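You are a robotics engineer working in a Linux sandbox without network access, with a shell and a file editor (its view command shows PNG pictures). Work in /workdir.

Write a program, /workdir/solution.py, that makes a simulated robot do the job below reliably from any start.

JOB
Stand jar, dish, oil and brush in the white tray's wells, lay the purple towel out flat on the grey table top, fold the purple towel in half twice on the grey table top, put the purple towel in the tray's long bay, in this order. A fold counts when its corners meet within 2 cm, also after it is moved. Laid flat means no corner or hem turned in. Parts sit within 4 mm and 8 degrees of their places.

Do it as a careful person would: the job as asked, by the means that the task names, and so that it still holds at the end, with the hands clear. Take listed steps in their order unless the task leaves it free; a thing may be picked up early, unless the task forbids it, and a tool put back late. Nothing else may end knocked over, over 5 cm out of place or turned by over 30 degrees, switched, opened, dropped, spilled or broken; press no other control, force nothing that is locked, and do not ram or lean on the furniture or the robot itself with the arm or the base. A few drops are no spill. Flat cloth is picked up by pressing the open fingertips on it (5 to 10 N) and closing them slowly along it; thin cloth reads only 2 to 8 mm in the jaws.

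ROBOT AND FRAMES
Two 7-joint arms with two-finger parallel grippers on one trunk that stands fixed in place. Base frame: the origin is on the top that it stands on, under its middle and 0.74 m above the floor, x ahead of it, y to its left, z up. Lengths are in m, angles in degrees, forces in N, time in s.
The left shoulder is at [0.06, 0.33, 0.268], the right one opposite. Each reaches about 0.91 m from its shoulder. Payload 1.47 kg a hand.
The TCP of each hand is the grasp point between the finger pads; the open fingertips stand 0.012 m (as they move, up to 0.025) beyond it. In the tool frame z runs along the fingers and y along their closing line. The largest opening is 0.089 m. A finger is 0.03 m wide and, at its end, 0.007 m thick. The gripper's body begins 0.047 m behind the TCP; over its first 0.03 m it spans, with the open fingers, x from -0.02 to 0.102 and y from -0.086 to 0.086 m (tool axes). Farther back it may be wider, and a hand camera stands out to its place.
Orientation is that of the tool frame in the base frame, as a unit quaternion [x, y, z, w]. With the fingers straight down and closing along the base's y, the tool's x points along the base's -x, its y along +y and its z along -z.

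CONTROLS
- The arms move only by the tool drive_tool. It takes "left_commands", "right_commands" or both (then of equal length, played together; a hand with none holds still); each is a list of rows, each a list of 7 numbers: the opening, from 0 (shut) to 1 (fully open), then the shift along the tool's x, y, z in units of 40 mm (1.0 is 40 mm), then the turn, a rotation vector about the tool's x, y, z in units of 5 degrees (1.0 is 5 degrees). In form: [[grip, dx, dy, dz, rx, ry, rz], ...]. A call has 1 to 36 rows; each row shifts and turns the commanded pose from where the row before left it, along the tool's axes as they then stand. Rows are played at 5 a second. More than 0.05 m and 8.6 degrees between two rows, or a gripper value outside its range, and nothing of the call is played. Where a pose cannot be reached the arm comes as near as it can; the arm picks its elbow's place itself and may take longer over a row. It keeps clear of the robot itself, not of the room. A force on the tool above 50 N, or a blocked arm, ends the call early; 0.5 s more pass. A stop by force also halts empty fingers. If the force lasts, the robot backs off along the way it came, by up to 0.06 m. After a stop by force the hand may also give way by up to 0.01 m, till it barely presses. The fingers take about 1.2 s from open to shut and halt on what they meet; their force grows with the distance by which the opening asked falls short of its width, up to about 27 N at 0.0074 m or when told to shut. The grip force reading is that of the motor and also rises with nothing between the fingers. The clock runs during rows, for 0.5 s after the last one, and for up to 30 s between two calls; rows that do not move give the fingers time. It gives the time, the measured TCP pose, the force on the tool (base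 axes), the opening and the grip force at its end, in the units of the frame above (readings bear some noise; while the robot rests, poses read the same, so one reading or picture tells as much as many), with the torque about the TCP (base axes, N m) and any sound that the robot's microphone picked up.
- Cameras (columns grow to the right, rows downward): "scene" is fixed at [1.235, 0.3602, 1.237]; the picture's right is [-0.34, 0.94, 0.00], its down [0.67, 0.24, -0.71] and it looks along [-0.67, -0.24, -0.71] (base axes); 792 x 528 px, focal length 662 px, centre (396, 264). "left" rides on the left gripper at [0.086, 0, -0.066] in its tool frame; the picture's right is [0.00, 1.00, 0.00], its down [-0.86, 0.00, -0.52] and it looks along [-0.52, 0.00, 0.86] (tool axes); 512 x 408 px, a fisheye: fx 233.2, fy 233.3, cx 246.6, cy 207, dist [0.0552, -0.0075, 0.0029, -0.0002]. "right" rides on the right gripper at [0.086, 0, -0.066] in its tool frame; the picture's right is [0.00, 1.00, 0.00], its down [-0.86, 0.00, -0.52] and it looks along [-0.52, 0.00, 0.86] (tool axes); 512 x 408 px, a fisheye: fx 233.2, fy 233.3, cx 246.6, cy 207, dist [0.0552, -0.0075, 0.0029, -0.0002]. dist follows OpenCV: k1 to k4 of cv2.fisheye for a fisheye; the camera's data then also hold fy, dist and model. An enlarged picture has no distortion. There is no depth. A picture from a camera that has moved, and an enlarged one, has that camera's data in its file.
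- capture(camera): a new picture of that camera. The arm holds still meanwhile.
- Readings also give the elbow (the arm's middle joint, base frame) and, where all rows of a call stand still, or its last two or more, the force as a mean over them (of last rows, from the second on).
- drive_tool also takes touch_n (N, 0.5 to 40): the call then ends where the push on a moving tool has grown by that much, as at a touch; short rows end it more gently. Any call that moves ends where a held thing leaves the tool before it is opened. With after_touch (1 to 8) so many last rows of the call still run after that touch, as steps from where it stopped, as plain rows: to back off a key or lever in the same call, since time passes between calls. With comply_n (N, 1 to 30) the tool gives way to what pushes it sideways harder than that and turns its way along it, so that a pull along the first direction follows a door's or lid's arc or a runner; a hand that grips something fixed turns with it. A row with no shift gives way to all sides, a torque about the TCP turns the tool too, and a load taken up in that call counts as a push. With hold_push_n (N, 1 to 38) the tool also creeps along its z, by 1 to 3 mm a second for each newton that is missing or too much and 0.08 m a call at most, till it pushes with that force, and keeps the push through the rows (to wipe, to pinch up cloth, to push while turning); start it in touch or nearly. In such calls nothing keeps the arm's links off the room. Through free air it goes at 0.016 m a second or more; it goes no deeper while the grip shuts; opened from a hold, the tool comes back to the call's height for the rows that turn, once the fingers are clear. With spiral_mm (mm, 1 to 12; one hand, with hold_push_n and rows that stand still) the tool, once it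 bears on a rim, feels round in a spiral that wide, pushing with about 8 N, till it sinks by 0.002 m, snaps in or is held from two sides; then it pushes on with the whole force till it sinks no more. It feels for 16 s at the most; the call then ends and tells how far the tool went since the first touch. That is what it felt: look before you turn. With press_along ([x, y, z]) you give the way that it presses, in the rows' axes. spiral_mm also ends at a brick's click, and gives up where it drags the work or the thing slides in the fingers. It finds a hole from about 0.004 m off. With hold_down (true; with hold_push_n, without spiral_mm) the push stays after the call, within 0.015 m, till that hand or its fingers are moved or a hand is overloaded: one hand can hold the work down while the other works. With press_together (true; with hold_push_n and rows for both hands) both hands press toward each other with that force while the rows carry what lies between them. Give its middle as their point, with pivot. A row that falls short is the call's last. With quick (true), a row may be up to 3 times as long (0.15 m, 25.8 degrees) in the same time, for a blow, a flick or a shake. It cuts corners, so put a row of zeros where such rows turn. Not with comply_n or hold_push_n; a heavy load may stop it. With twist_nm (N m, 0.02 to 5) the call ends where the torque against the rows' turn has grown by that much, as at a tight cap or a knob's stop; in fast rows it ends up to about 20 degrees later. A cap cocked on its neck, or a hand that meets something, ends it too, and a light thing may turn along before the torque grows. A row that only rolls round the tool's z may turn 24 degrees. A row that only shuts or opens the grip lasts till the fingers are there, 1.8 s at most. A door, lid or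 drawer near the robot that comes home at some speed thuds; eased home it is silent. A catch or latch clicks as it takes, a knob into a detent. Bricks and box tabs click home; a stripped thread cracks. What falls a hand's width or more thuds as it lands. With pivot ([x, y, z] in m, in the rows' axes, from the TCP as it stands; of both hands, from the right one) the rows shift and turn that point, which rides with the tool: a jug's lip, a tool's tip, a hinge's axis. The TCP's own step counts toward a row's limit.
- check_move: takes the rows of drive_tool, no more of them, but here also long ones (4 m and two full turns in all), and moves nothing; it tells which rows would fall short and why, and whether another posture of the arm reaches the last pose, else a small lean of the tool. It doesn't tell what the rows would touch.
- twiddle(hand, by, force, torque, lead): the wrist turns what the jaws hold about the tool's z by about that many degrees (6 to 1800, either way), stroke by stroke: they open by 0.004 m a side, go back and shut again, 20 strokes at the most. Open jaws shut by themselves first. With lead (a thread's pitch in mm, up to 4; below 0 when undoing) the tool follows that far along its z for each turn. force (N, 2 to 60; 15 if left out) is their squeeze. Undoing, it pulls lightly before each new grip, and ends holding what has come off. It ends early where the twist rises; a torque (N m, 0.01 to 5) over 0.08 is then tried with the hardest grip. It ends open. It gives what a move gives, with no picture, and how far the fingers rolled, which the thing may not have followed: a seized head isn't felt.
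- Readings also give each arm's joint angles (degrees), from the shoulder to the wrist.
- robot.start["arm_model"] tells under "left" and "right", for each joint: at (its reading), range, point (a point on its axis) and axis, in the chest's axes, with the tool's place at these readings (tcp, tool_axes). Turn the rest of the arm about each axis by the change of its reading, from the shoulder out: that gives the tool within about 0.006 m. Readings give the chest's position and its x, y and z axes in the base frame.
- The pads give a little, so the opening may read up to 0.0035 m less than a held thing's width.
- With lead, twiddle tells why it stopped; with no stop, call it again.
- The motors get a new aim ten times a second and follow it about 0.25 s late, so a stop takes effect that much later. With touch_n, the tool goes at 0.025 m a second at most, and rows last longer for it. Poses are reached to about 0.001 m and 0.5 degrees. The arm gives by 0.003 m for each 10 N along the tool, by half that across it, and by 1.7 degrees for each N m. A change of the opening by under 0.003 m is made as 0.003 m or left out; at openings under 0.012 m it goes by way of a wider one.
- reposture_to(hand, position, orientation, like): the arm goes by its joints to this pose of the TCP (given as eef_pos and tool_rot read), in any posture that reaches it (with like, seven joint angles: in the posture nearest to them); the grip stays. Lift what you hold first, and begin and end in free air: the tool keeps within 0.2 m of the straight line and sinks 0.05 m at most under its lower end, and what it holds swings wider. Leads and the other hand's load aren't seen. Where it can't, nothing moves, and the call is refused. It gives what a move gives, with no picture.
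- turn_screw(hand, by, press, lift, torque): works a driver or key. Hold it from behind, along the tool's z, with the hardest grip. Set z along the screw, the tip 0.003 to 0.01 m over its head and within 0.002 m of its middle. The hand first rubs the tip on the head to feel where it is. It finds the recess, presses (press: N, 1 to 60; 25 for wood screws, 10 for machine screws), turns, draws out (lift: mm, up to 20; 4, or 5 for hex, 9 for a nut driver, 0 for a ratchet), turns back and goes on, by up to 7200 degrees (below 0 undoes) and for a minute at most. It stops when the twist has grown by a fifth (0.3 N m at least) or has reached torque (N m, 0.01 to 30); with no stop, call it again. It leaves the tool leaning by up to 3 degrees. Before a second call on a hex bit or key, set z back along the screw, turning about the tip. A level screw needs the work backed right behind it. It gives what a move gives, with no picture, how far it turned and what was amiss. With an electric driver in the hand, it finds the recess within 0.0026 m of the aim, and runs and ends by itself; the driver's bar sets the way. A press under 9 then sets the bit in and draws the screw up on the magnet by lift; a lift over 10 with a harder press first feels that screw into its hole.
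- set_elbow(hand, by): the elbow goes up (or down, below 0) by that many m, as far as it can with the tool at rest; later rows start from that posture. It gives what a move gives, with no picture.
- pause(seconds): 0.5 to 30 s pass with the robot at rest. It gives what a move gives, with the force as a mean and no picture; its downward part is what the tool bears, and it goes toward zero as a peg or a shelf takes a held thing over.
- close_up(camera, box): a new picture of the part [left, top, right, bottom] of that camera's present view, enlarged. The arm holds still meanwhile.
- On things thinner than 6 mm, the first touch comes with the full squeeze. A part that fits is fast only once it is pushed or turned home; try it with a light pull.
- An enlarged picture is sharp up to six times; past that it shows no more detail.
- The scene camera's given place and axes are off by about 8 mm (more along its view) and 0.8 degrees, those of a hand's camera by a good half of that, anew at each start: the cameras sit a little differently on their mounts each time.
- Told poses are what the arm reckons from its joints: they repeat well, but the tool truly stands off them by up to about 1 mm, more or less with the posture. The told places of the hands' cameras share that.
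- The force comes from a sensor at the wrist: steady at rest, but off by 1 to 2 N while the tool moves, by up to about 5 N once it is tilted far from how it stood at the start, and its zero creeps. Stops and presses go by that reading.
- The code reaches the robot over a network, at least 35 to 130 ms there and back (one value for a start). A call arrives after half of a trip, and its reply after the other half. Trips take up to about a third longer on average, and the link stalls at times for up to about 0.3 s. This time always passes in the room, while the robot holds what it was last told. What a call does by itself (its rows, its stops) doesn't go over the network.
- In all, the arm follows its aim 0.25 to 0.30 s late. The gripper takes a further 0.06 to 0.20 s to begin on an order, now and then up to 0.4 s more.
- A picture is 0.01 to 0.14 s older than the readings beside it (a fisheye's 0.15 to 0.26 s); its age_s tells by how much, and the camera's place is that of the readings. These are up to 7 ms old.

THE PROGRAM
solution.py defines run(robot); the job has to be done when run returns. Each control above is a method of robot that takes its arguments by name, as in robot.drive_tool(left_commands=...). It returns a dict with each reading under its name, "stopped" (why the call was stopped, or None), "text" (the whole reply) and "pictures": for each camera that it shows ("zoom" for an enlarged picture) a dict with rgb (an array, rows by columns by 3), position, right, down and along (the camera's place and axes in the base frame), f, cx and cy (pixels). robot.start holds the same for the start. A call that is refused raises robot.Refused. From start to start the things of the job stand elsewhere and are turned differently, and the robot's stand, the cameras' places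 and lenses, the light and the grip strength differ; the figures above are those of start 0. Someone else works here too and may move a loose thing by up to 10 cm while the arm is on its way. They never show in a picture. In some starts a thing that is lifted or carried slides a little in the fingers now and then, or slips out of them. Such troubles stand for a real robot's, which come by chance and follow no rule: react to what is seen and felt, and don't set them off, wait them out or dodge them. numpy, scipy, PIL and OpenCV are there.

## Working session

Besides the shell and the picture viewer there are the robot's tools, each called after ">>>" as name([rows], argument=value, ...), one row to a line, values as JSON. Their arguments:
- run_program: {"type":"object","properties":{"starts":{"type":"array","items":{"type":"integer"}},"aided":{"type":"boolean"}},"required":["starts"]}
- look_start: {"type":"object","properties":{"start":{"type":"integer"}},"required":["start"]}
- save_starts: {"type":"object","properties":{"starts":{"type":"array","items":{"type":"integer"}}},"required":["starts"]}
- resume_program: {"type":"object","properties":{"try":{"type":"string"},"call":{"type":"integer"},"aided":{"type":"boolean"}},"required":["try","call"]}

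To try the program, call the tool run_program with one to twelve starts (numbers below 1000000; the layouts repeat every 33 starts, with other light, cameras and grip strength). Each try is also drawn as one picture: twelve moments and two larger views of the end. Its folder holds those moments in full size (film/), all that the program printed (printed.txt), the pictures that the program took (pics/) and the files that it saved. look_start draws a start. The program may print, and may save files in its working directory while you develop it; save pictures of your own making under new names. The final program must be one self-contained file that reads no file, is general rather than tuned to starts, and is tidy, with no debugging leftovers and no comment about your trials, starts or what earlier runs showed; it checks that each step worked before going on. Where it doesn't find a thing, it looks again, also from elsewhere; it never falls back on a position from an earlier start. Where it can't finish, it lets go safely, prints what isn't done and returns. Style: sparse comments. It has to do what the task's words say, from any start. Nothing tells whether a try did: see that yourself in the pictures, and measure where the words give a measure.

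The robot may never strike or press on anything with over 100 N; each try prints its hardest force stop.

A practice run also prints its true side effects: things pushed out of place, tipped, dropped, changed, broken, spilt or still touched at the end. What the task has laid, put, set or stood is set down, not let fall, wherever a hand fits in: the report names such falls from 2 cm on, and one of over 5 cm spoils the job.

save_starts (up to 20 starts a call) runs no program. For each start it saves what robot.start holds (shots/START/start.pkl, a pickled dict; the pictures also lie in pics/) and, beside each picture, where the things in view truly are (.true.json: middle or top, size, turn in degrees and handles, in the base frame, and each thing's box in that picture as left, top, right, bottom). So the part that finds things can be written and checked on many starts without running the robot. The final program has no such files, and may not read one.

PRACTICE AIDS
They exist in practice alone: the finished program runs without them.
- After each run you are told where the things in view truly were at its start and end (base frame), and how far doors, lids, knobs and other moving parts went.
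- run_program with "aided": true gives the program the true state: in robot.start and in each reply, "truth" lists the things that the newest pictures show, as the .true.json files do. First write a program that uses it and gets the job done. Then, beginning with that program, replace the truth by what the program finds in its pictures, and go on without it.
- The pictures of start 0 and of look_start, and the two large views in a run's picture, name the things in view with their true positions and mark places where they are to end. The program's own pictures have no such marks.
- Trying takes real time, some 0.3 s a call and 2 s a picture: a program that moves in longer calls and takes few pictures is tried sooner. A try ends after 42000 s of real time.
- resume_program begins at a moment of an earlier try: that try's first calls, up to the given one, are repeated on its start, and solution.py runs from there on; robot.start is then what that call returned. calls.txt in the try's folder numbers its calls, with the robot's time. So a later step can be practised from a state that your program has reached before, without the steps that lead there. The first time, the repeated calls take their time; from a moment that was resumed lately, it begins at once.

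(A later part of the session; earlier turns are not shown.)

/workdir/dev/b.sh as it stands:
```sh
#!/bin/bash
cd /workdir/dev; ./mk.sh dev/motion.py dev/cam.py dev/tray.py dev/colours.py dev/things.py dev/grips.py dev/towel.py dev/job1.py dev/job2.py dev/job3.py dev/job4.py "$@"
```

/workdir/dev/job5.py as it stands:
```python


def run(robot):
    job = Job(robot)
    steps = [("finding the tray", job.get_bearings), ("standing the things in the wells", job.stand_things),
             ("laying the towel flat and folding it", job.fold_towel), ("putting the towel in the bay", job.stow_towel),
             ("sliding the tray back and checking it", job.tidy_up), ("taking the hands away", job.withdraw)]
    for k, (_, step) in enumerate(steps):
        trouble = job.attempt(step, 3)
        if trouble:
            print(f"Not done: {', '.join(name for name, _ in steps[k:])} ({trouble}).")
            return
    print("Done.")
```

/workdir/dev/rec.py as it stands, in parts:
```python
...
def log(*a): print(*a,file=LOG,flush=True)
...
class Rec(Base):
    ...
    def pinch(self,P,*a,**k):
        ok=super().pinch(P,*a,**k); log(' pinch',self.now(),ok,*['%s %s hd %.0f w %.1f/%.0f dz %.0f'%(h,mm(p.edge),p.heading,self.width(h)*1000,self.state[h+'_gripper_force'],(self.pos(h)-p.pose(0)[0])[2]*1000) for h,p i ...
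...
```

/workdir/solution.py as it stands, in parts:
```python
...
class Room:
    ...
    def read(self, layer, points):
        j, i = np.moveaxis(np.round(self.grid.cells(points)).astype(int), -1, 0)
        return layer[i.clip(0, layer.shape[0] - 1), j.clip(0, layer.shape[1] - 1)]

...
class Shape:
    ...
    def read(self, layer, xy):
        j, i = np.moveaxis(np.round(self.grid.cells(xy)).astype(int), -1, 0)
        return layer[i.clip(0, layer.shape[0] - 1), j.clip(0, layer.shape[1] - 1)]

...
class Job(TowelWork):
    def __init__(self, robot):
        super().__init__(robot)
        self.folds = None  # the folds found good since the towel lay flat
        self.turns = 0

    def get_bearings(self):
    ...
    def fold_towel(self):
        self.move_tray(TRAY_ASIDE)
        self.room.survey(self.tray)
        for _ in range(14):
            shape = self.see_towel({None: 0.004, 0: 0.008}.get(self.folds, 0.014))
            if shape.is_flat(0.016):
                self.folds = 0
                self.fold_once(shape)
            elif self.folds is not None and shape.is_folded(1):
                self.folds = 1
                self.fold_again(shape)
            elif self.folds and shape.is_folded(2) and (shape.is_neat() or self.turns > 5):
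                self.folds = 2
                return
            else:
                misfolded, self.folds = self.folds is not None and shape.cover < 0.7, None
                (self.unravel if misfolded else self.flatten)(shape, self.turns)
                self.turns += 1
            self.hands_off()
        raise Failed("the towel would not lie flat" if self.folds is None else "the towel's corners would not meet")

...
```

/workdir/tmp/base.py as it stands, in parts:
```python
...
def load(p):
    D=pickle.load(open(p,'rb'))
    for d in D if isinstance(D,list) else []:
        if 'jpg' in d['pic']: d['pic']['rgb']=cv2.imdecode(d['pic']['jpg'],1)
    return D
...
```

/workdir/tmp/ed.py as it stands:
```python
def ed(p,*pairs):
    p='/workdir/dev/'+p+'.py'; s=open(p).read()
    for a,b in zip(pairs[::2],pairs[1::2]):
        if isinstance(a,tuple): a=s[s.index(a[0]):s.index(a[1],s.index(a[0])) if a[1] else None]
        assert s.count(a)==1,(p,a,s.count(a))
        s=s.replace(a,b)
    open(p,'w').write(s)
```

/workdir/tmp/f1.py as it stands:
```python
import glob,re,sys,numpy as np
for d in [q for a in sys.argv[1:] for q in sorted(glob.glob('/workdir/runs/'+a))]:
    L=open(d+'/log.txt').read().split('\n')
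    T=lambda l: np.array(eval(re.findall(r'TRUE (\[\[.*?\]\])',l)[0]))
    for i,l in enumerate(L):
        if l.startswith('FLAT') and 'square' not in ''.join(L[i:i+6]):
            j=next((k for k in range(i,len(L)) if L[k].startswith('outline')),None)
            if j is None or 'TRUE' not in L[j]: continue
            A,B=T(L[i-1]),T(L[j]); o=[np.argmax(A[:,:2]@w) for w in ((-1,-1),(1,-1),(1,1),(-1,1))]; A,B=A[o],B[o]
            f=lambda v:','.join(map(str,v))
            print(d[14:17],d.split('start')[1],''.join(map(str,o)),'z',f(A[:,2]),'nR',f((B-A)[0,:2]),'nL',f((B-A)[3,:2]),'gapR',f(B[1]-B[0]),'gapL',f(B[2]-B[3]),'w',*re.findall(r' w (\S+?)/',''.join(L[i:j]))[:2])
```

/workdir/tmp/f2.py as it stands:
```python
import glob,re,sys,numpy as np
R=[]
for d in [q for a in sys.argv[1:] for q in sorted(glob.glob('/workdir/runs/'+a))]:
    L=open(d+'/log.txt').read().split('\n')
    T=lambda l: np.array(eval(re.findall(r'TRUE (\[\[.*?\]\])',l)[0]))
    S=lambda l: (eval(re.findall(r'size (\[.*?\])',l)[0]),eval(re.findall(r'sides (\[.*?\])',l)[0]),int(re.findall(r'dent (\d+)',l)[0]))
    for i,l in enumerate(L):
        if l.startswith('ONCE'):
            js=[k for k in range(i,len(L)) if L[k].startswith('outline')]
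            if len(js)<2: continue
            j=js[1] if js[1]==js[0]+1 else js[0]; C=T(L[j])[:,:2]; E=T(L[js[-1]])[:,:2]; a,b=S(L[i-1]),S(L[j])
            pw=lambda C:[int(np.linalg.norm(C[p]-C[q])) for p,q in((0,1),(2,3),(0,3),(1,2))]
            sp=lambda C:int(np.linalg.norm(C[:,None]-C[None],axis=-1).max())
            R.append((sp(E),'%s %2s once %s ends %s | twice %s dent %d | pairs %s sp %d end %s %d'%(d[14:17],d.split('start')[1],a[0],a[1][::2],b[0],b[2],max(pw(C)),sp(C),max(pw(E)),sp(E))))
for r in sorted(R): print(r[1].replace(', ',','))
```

>>> run_program(starts=[0,1,4,9,12,14,16,27], aided=true)

```text
start 0: the program ran to its end; ended at 924 s after 487 calls; force stops 0; side effects: none; picture: runs/077_start0/film.png
truly, at the start (base frame, m): manicure tray middle [0.312, 0.238, 0.009], turned -98.0 degrees; hand cream jar middle [0.237, -0.255, 0.024], turned 22.0 degrees; dappen dish middle [0.228, -0.388, 0.02], turned -107.0 degrees; cuticle oil bottle middle [0.316, -0.495, 0.044], turned 0.0 degrees; dust brush middle [0.199, -0.51, 0.013], turned -85.0 degrees; purple towel middle [0.48, -0.365, 0.022], its own corners [[0.4, -0.291, 0.027], [0.607, -0.33, 0.004], [0.48, -0.478, 0.003], [0.477, -0.289, 0.007]], 27% lying open; grey table top top [0.225, -0.05, 0.0], turned 90.0 degrees; tray's long bay top [0.276, 0.243, 0.004], turned -98.0 degrees
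truly, at the end (base frame, m): manicure tray middle [0.337, 0.283, 0.009], turned 3.0 degrees; hand cream jar middle [0.237, -0.255, 0.024], turned 22.0 degrees; dappen dish middle [0.228, -0.388, 0.02], turned -107.0 degrees; cuticle oil bottle middle [0.316, -0.495, 0.044], turned 0.0 degrees; dust brush middle [0.199, -0.51, 0.013], turned -85.0 degrees; purple towel middle [0.338, 0.248, 0.016], its own corners [[0.274, 0.146, 0.011], [0.281, 0.138, 0.013], [0.267, 0.152, 0.021], [0.27, 0.156, 0.026]], 27% lying open; grey table top top [0.225, -0.05, 0.0], turned 90.0 degrees; tray's long bay top [0.339, 0.247, 0.004], turned 3.0 degrees; care board middle [0.279, -0.385, 0.003], turned 93.0 degrees

start 1: the program ran to its end; ended at 865 s after 494 calls; force stops 0; side effects: none; picture: runs/077_start1/film.png
truly, at the start (base frame, m): manicure tray middle [0.381, 0.318, 0.009], turned 128.0 degrees; hand cream jar middle [0.305, -0.239, 0.024], turned 135.0 degrees; dappen dish middle [0.221, -0.237, 0.019], turned -144.0 degrees; cuticle oil bottle middle [0.24, -0.321, 0.044], turned -180.0 degrees; dust brush middle [0.353, -0.425, 0.012], turned 86.0 degrees; purple towel middle [0.481, -0.392, 0.022], its own corners [[0.407, -0.31, 0.027], [0.61, -0.367, 0.004], [0.471, -0.505, 0.003], [0.484, -0.315, 0.007]], 27% lying open; grey table top top [0.225, -0.05, 0.0], turned 90.0 degrees; tray's long bay top [0.41, 0.34, 0.004], turned 128.0 degrees; care board middle [0.265, -0.37, 0.003], turned 90.0 degrees
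truly, at the end (base frame, m): manicure tray middle [0.347, 0.275, 0.009], turned 0.0 degrees; hand cream jar middle [0.302, -0.333, 0.025], turned 97.0 degrees; dappen dish middle [0.206, -0.239, 0.015], turned -174.0 degrees; cuticle oil bottle middle [0.214, -0.335, 0.044], turned -173.0 degrees; dust brush middle [0.353, -0.428, 0.013], turned 86.0 degrees; purple towel middle [0.353, 0.24, 0.016], its own corners [[0.286, 0.132, 0.022], [0.296, 0.141, 0.027], [0.292, 0.141, 0.007], [0.294, 0.132, 0.015]], 27% lying open; grey table top top [0.225, -0.05, 0.0], turned 90.0 degrees; tray's long bay top [0.347, 0.239, 0.004], turned 0.0 degrees; care board middle [0.243, -0.381, 0.003], turned 98.0 degrees

start 4: the program ran to its end; ended at 922 s after 512 calls; force stops 0; side effects: none; picture: runs/077_start4/film.png
truly, at the start (base frame, m): manicure tray middle [0.322, 0.293, 0.009], turned -109.0 degrees; hand cream jar middle [0.225, -0.28, 0.025], turned 108.0 degrees; dappen dish middle [0.232, -0.465, 0.02], turned 86.0 degrees; cuticle oil bottle middle [0.21, -0.355, 0.044], turned 161.0 degrees; dust brush middle [0.296, -0.449, 0.044], turned -155.0 degrees; purple towel middle [0.451, -0.332, 0.022], its own corners [[0.358, -0.274, 0.027], [0.57, -0.274, 0.004], [0.472, -0.444, 0.003], [0.434, -0.258, 0.007]], 27% lying open; grey table top top [0.225, -0.05, 0.0], turned 90.0 degrees; tray's long bay top [0.288, 0.304, 0.004], turned -109.0 degrees
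truly, at the end (base frame, m): manicure tray middle [0.371, 0.282, 0.009], turned 0.0 degrees; hand cream jar middle [0.225, -0.28, 0.025], turned 108.0 degrees; dappen dish middle [0.232, -0.465, 0.02], turned 86.0 degrees; cuticle oil bottle middle [0.21, -0.355, 0.044], turned 161.0 degrees; dust brush middle [0.296, -0.449, 0.044], turned -155.0 degrees; purple towel middle [0.379, 0.243, 0.016], its own corners [[0.325, 0.146, 0.031], [0.322, 0.13, 0.017], [0.327, 0.131, 0.012], [0.326, 0.138, 0.007]], 27% lying open; grey table top top [0.225, -0.05, 0.0], turned 90.0 degrees; tray's long bay top [0.372, 0.246, 0.004], turned 0.0 degrees; care board middle [0.251, -0.36, 0.003], turned 108.0 degrees

start 9: the program ran to its end; ended at 822 s after 474 calls; force stops 0; side effects: none; picture: runs/077_start9/film.png
truly, at the start (base frame, m): manicure tray middle [0.366, 0.306, 0.009], turned -130.0 degrees; hand cream jar middle [0.224, -0.309, 0.025], turned 15.0 degrees; dappen dish middle [0.245, -0.386, 0.021], turned 177.0 degrees; cuticle oil bottle middle [0.181, -0.524, 0.013], turned -90.0 degrees; dust brush middle [0.318, -0.395, 0.038], turned -108.0 degrees; purple towel middle [0.48, -0.375, 0.022], its own corners [[0.395, -0.306, 0.027], [0.605, -0.331, 0.004], [0.488, -0.488, 0.003], [0.472, -0.299, 0.007]], 27% lying open; grey table top top [0.225, -0.05, 0.0], turned 90.0 degrees; tray's long bay top [0.338, 0.329, 0.004], turned -130.0 degrees; care board middle [0.26, -0.381, 0.003], turned 94.0 degrees
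truly, at the end (base frame, m): manicure tray middle [0.374, 0.284, 0.009], turned -2.0 degrees; hand cream jar middle [0.224, -0.309, 0.025], turned 15.0 degrees; dappen dish middle [0.245, -0.386, 0.021], turned 177.0 degrees; cuticle oil bottle middle [0.181, -0.524, 0.013], turned -90.0 degrees; dust brush middle [0.318, -0.395, 0.038], turned -108.0 degrees; purple towel middle [0.371, 0.249, 0.016], its own corners [[0.299, 0.156, 0.007], [0.305, 0.148, 0.013], [0.293, 0.156, 0.017], [0.294, 0.163, 0.026]], 27% lying open; grey table top top [0.225, -0.05, 0.0], turned 90.0 degrees; tray's long bay top [0.372, 0.248, 0.004], turned -2.0 degrees; care board middle [0.26, -0.381, 0.003], turned 94.0 degrees

start 12: the program ran to its end; ended at 1856 s after 1067 calls; force stops 0; side effects: none; picture: runs/077_start12/film.png
truly, at the start (base frame, m): manicure tray middle [0.436, 0.254, 0.009], turned -1.0 degrees; hand cream jar middle [0.244, -0.257, 0.025], turned 124.0 degrees; dappen dish middle [0.214, -0.489, 0.02], turned -167.0 degrees; cuticle oil bottle middle [0.3, -0.347, 0.044], turned 16.0 degrees; dust brush middle [0.308, -0.413, 0.038], turned -156.0 degrees; purple towel middle [0.466, -0.383, 0.022], its own corners [[0.399, -0.296, 0.027], [0.597, -0.37, 0.004], [0.446, -0.495, 0.003], [0.476, -0.308, 0.007]], 27% lying open; grey table top top [0.225, -0.05, 0.0], turned 90.0 degrees; tray's long bay top [0.436, 0.218, 0.004], turned -1.0 degrees; care board middle [0.261, -0.364, 0.003], turned 79.0 degrees
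truly, at the end (base frame, m): manicure tray middle [0.365, 0.262, 0.009], turned -4.0 degrees; hand cream jar middle [0.238, -0.262, 0.025], turned 115.0 degrees; dappen dish middle [0.214, -0.489, 0.02], turned -167.0 degrees; cuticle oil bottle middle [0.3, -0.347, 0.044], turned 17.0 degrees; dust brush middle [0.308, -0.413, 0.038], turned -156.0 degrees; purple towel middle [0.362, 0.227, 0.016], its own corners [[0.284, 0.135, 0.018], [0.288, 0.141, 0.027], [0.297, 0.13, 0.008], [0.294, 0.124, 0.015]], 28% lying open; grey table top top [0.225, -0.05, 0.0], turned 90.0 degrees; tray's long bay top [0.362, 0.226, 0.004], turned -4.0 degrees; care board middle [0.261, -0.364, 0.003], turned 79.0 degrees

start 14: the program ran to its end; ended at 1333 s after 753 calls; force stops 0; side effects: none; picture: runs/077_start14/film.png
truly, at the start (base frame, m): manicure tray middle [0.393, 0.223, 0.009], turned -100.0 degrees; hand cream jar middle [0.292, -0.235, 0.025], turned 140.0 degrees; dappen dish middle [0.239, -0.367, 0.021], turned 35.0 degrees; cuticle oil bottle middle [0.356, -0.312, 0.013], turned -75.0 degrees; dust brush middle [0.309, -0.501, 0.012], turned 8.0 degrees; purple towel middle [0.475, -0.396, 0.022], its own corners [[0.413, -0.305, 0.027], [0.607, -0.389, 0.004], [0.45, -0.506, 0.003], [0.489, -0.321, 0.007]], 27% lying open; grey table top top [0.225, -0.05, 0.0], turned 90.0 degrees; tray's long bay top [0.358, 0.229, 0.004], turned -100.0 degrees
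truly, at the end (base frame, m): manicure tray middle [0.336, 0.238, 0.009], turned 7.0 degrees; hand cream jar middle [0.27, -0.253, 0.025], turned 118.0 degrees; dappen dish middle [0.239, -0.367, 0.021], turned 35.0 degrees; cuticle oil bottle middle [0.345, -0.27, 0.013], turned 113.0 degrees; dust brush middle [0.309, -0.501, 0.012], turned 8.0 degrees; purple towel middle [0.33, 0.224, 0.016], its own corners [[0.264, 0.118, 0.02], [0.259, 0.125, 0.012], [0.247, 0.153, 0.026], [0.251, 0.138, 0.022]], 28% lying open; grey table top top [0.225, -0.05, 0.0], turned 90.0 degrees; tray's long bay top [0.341, 0.202, 0.004], turned 7.0 degrees; care board middle [0.272, -0.343, 0.003], turned 102.0 degrees
NOT DONE the towel does not lie within the bay

start 16: the program ran to its end; ended at 1142 s after 618 calls; force stops 0; side effects: none; picture: runs/077_start16/film.png
truly, at the start (base frame, m): manicure tray middle [0.358, 0.274, 0.009], turned -3.0 degrees; hand cream jar middle [0.298, -0.252, 0.025], turned 14.0 degrees; dappen dish middle [0.228, -0.389, 0.02], turned 1.0 degrees; cuticle oil bottle middle [0.245, -0.446, 0.044], turned -143.0 degrees; dust brush middle [0.224, -0.29, 0.044], turned 95.0 degrees; purple towel middle [0.458, -0.433, 0.022], its own corners [[0.394, -0.344, 0.027], [0.59, -0.423, 0.004], [0.436, -0.544, 0.003], [0.47, -0.358, 0.007]], 27% lying open; grey table top top [0.225, -0.05, 0.0], turned 90.0 degrees; tray's long bay top [0.355, 0.238, 0.004], turned -3.0 degrees; care board middle [0.276, -0.356, 0.003], turned 97.0 degrees
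truly, at the end (base frame, m): manicure tray middle [0.36, 0.266, 0.009], turned 2.0 degrees; hand cream jar middle [0.289, -0.333, 0.025], turned 2.0 degrees; dappen dish middle [0.227, -0.39, 0.02], turned 1.0 degrees; cuticle oil bottle middle [0.245, -0.446, 0.044], turned -143.0 degrees; dust brush middle [0.186, -0.302, 0.013], turned 96.0 degrees; purple towel middle [0.361, 0.229, 0.016], its own corners [[0.294, 0.13, 0.007], [0.299, 0.121, 0.016], [0.288, 0.134, 0.018], [0.298, 0.138, 0.031]], 28% lying open; grey table top top [0.225, -0.05, 0.0], turned 90.0 degrees; tray's long bay top [0.36, 0.23, 0.004], turned 2.0 degrees; care board middle [0.276, -0.357, 0.003], turned 97.0 degrees

start 27: the program ran to its end; ended at 775 s after 429 calls; force stops 0; side effects: none; picture: runs/077_start27/film.png
truly, at the start (base frame, m): manicure tray middle [0.314, 0.195, 0.009], turned -82.0 degrees; hand cream jar middle [0.247, -0.271, 0.025], turned 167.0 degrees; dappen dish middle [0.221, -0.358, 0.019], turned 116.0 degrees; cuticle oil bottle middle [0.307, -0.391, 0.044], turned -162.0 degrees; dust brush middle [0.304, -0.503, 0.038], turned 114.0 degrees; purple towel middle [0.44, -0.302, 0.022], its own corners [[0.355, -0.234, 0.027], [0.565, -0.258, 0.004], [0.448, -0.415, 0.003], [0.432, -0.226, 0.007]], 27% lying open; grey table top top [0.225, -0.05, 0.0], turned 90.0 degrees; tray's long bay top [0.278, 0.19, 0.004], turned -82.0 degrees; care board middle [0.277, -0.352, 0.003], turned 81.0 degrees
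truly, at the end (base frame, m): manicure tray middle [0.367, 0.275, 0.009], turned 1.0 degrees; hand cream jar middle [0.247, -0.271, 0.025], turned 167.0 degrees; dappen dish middle [0.221, -0.358, 0.019], turned 116.0 degrees; cuticle oil bottle middle [0.307, -0.391, 0.044], turned -162.0 degrees; dust brush middle [0.304, -0.503, 0.038], turned 114.0 degrees; purple towel middle [0.371, 0.245, 0.016], its own corners [[0.313, 0.136, 0.007], [0.315, 0.134, 0.015], [0.307, 0.151, 0.018], [0.311, 0.153, 0.03]], 27% lying open; grey table top top [0.225, -0.05, 0.0], turned 90.0 degrees; tray's long bay top [0.367, 0.239, 0.004], turned 1.0 degrees; care board middle [0.277, -0.352, 0.003], turned 81.0 degrees
truly, parts that move: pink order box inner wall turns from 90 (shut) to 0 (open) degrees: -0 at the start, -0 to -0 on the way, -0 at the end
```

```bash
cd /workdir; cat > tmp/t.sh <<'E'
python3 tmp/f1.py "$1_*" | cut -d' ' -f2,3,10-; python3 tmp/f2.py "$1_*" | sed 's/ ends [^|]*//; s/^0..//'; for r in runs/$1_*; do echo ${r#*start} $(grep -oE "^FORCED .|^NEAT .|^FLAT|^ONCE| unravel| slide| square| laid ....|^!! failed.*|cloth.*False|pinch.*False" $r/log.txt | sed -E 's/ \[.*\] False/-F/' | cut -c1-70); done
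E
bash tmp/t.sh 077
```

```text
0 3210 gapR 3,-8,11 gapL -4,-12,5 w 4.1 6.0
0 1032 gapR -4,-9,10 gapL -5,-11,17 w 6.0 6.0
0 0123 gapR 7,-6,8 gapL -3,-5,4 w 5.6 5.6
1 3210 gapR 3,-6,11 gapL -1,-13,6 w 3.3 5.7
1 2301 gapR 2,-7,14 gapL -7,-4,12 w 6.0 5.7
12 3210 gapR 1,-6,11 gapL -2,-10,15 w 6.1 6.1
12 2301 gapR -6,-3,7 gapL 1,-14,5 w 5.7 6.1
14 3210 gapR 1,-4,12 gapL -2,-9,15 w 6.1 6.5
14 0123 gapR 4,-8,12 gapL -5,-9,12 w 6.1 6.1
14 1032 gapR 9,-7,12 gapL 1,-9,9 w 6.5 5.5
16 3210 gapR 2,-7,11 gapL -4,-11,5 w 4.3 6.0
16 2301 gapR 0,-5,10 gapL -12,-9,13 w 6.0 6.5
16 0123 gapR 6,-7,13 gapL -12,-9,8 w 6.0 6.0
27 3210 gapR 3,-7,12 gapL -2,-13,6 w 4.4 6.1
27 0123 gapR 1,-2,15 gapL -4,-13,12 w 6.3 6.1
4 3210 gapR 5,-11,12 gapL -2,-15,6 w 4.3 5.9
4 3210 gapR 0,-7,9 gapL -7,-9,18 w 5.7 5.7
9 3210 gapR 4,-8,11 gapL -2,-11,14 w 5.5 6.0
9 0123 gapR 5,-9,5 gapL -3,-10,6 w 6.0 4.5
  1 once [142,427]| twice [147,214] dent 5 | pairs 10 sp 11 end 13 13
  1 once [144,427]| twice [147,214] dent 6 | pairs 6 sp 6 end 13 13
  4 once [146,426]| twice [146,212] dent 10 | pairs 10 sp 10 end 16 16
 16 once [142,427]| twice [147,219] dent 7 | pairs 17 sp 17 end 17 17
 16 once [144,437]| twice [152,211] dent 9 | pairs 11 sp 13 end 17 17
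  9 once [141,432]| twice [147,213] dent 10 | pairs 11 sp 17 end 14 18
  9 once [145,428]| twice [146,214] dent 7 | pairs 8 sp 12 end 14 18
 12 once [140,433]| twice [153,215] dent 9 | pairs 12 sp 13 end 14 18
 12 once [146,428]| twice [147,212] dent 6 | pairs 6 sp 6 end 14 18
 27 once [142,429]| twice [148,206] dent 9 | pairs 9 sp 10 end 18 19
 27 once [143,428]| twice [149,214] dent 6 | pairs 7 sp 7 end 18 19
  0 once [143,438]| twice [151,213] dent 12 | pairs 15 sp 15 end 19 21
 14 once [143,435]| twice [156,212] dent 13 | pairs 14 sp 20 end 30 38
 14 once [144,435]| twice [149,239] dent 12 | pairs 67 sp 75 end 30 38
 14 once [145,428]| twice [148,215] dent 6 | pairs 13 sp 13 end 30 38
0 slide laid 0.35 FLAT FORCED 1 unravel laid 0.43 laid 0.36 FLAT unravel laid 0.43 laid 0.38 laid 0.37 FLAT ONCE NEAT F NEAT F
1 slide laid 0.36 FLAT ONCE FORCED 2 unravel cloth-F unravel unravel pinch-F unravel laid 0.38 laid 0.35 FLAT ONCE NEAT T NEAT T
12 slide slide laid 0.35 FLAT ONCE FORCED 2 unravel cloth-F laid 0.00 slide unravel cloth-F laid 0.00 cloth-F laid 0.00 unravel pinch-F unravel laid 0.43 laid 0.35 slide !! failed [509 899s 36m] fold_towel the towel would not lie flat @ ['f unravel pinch-F slide slide slide slide cloth-F pinch-F cloth-F laid 0.00 unravel pinch-F unravel cloth-F laid 0.00 slide unravel laid 0.43 slide !! failed [803 1413s 52m] fold_towel the towel would not lie flat @ [' slide slide laid 0.40 laid 0.38 FLAT ONCE NEAT T NEAT F
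14 slide slide laid 0.35 FLAT ONCE FORCED 2 unravel unravel pinch-F unravel laid 0.43 laid 0.36 FLAT ONCE unravel cloth-F laid 0.00 slide laid 0.32 !! failed [485 897s 34m] fold_towel the towel would not lie flat @ ['f laid 0.35 FLAT ONCE NEAT F !! failed [674 1230s 43m] stow_towel the towel does not lie within the !! failed [714 1282s 45m] stow_towel the towel does not lie within the cloth-F !! failed [752 1330s 46m] stow_towel the towel does not lie within the
16 slide laid 0.36 FLAT FORCED 1 unravel laid 0.43 laid 0.35 FLAT ONCE NEAT F unravel laid 0.41 laid 0.41 cloth-F laid 0.00 slide slide laid 0.43 laid 0.36 FLAT ONCE !! failed [525 984s 38m] fold_towel the towel's corners would not meet NEAT T NEAT F
27 slide laid 0.37 FLAT ONCE FORCED 2 unravel pinch-F unravel laid 0.41 laid 0.36 FLAT ONCE NEAT T NEAT F
4 slide laid 0.36 FLAT FORCED 1 unravel cloth-F slide pinch-F cloth-F laid 0.00 pinch-F cloth-F laid 0.00 cloth-F laid 0.00 laid 0.41 laid 0.43 laid 0.36 FLAT ONCE !! failed [419 769s 25m] fold_towel the towel's corners would not meet NEAT T NEAT T
9 slide slide laid 0.35 FLAT square FLAT ONCE FORCED 2 unravel laid 0.43 laid 0.37 FLAT ONCE NEAT T NEAT F
```

```bash
cd /workdir; sed -n '/^NEAT F/,$p' runs/077_start14/log.txt | sed -E 's/ [0-9]+s [0-9]+m\]/]/; s/sides \[[^]]*\]//; s/(dent [0-9]+).*\| TRUE/\1/; s/top [0-9]+ open [0-9.]+//; s/, /,/g' | cut -c1-165 | head -24; python3 - <<'E'
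import pickle,cv2,numpy as np
D=pickle.load(open('runs/077_start14/views.pkl','rb'))
T=[d for d in D if d['tag']=='towel' and d['n']>570]
print([d['n'] for d in T])
out=[]
for d in T[3::4][:4]:
    im=cv2.resize(cv2.imdecode(d['pic']['jpg'],1),(380,380)); cv2.putText(im,str(d['n']),(4,18),0,0.6,(255,0,0),2); out.append(im)
cv2.imwrite('tmp/d1.png',np.hstack(out)[...,::-1])
E
```

```text
NEAT False
outline [609]  cover 0.27 size [155,210]  dent 12 [[305,-198,14],[297,-192,7],[296,-180,20],[296,-187,14]]  spread 20
outline [615]  cover 0.27 size [156,212]  dent 12 [[305,-198,14],[297,-192,7],[296,-180,20],[296,-187,14]]  spread 20
tray [633] [0.3328 0.2779 4.4678] from None
outline [640]  cover 0.27 size [155,210]  dent 12 [[305,-198,14],[297,-192,7],[296,-180,20],[296,-187,14]]  spread 20
outline [646]  cover 0.27 size [156,212]  dent 12 [[305,-198,14],[297,-192,7],[296,-180,20],[296,-187,14]]  spread 20
S0 [646] z [14,7,20,14] 1-0 [-8,7,-7] 2-3 [1,7,6] 0-3 [8,-12,0] SPREAD 20
 pinch [652] True left [352,20] hd 4 w 15.2/10 dz 4
 moved cloth [654] True left w 12.7/3 miss [2,-1,2]
outline [668]  cover 0.27 size [157,216]  dent 21 [[252,134,21],[250,140,13],[237,167,28],[240,155,22]]  spread 36
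outline [674]  cover 0.28 size [158,217]  dent 21 [[252,134,21],[250,140,13],[237,167,28],[240,155,22]]  spread 36
STOWED [674] z [21,13,28,22] 1-0 [-2,6,-8] 2-3 [-2,12,6] 0-3 [10,-22,-1] SPREAD 36
!! failed [674] stow_towel the towel does not lie within the bay @ ['stow_towel','check_towel','check_towel']
outline [681]  cover 0.28 size [158,217]  dent 21 [[252,134,21],[250,140,13],[237,167,28],[240,155,22]]  spread 36
outline [687]  cover 0.28 size [161,218]  dent 21 [[252,134,21],[250,140,13],[237,167,28],[240,155,22]]  spread 36
S0 [687] z [21,13,28,22] 1-0 [-2,6,-8] 2-3 [-2,12,6] 0-3 [10,-22,-1] SPREAD 36
 pinch [692] True left [335,344] hd -8 w 14.1/8 dz 7
 moved cloth [694] True left w 11.6/0 miss [0,0,2]
outline [708]  cover 0.27 size [157,218]  dent 22 [[261,132,20],[258,138,13],[245,165,28],[248,152,22]]  spread 37
outline [714]  cover 0.28 size [159,220]  dent 23 [[261,132,20],[258,138,13],[245,165,28],[248,152,22]]  spread 37
STOWED [714] z [20,13,28,22] 1-0 [-2,6,-7] 2-3 [-1,13,6] 0-3 [11,-21,-2] SPREAD 37
!! failed [714] stow_towel the towel does not lie within the bay @ ['stow_towel','check_towel','check_towel']
outline [721]  cover 0.28 size [159,220]  dent 23 [[261,132,20],[258,138,13],[245,165,28],[248,152,22]]  spread 37
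outline [727]  cover 0.28 size [162,220]  dent 17 [[261,132,20],[258,138,13],[245,165,28],[248,152,22]]  spread 37
[594, 597, 600, 603, 606, 609, 612, 615, 637, 640, 643, 646, 665, 668, 671, 674, 678, 681, 684, 687, 705, 708, 711, 714, 718, 721, 724, 727, 743, 746, 749, 752]
```

View /workdir/tmp/d1.png

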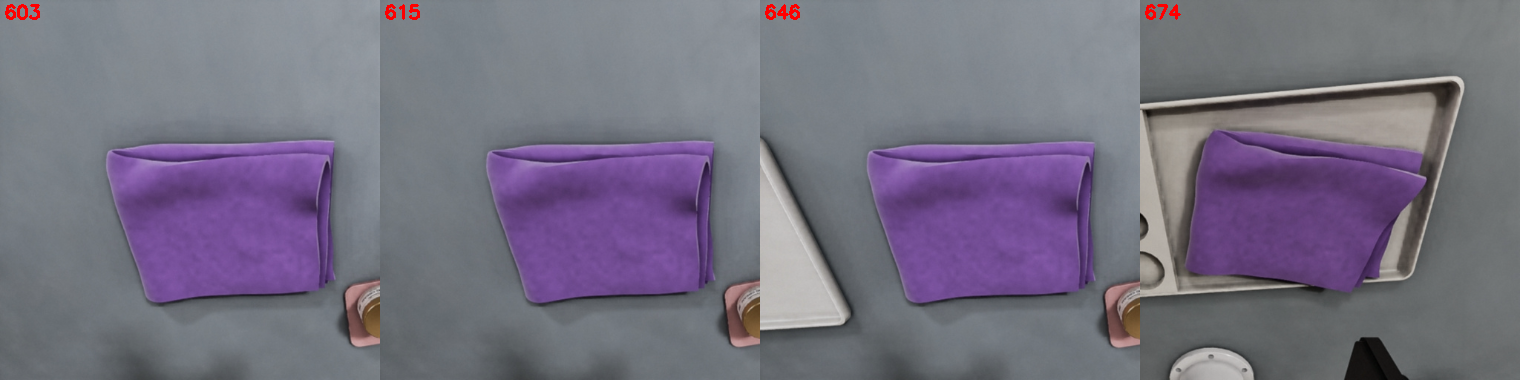

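```bash
cd /workdir; cat > tmp/e.py <<'E'
exec(open('/workdir/tmp/ed.py').read())
ed('job4','self.turns > 5','self.turns > 20','for _ in range(14):','for _ in range(18):',
'        self.turns = 0\n','        self.turns = 0  # the steps taken towards a flat towel\n')
E
python3 tmp/e.py; dev/b.sh dev/job5.py; cp solution.py dev/final_v2.py; wc -l solution.py; python3 -m pyflakes solution.py 2>&1 | head; python3 -c "
import runpy; g=runpy.run_path('solution.py'); print(g['run'])"; grep -nE "truth|pickle|open\(|log\(.*'|start [0-9]" solution.py | head; head -12 solution.py; awk 'length>125' solution.py | wc -l
```

```text
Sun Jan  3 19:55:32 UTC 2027
1856 solution.py
python3.13: No module named pyflakes
<function run at 0x7f9ca2c2db20>
import numpy as np
import cv2
from scipy import ndimage
from scipy.optimize import least_squares
from scipy.spatial.transform import Rotation

HANDS = ("left", "right")
SHOULDER = {"left": np.array([0.06, 0.33]), "right": np.array([0.06, -0.33])}
FULL_OPEN = 0.0887
ELBOW_BACK = -0.115  # a screen stands right behind the table
UP = np.array([0.0, 0.0, 1.0])

5
```

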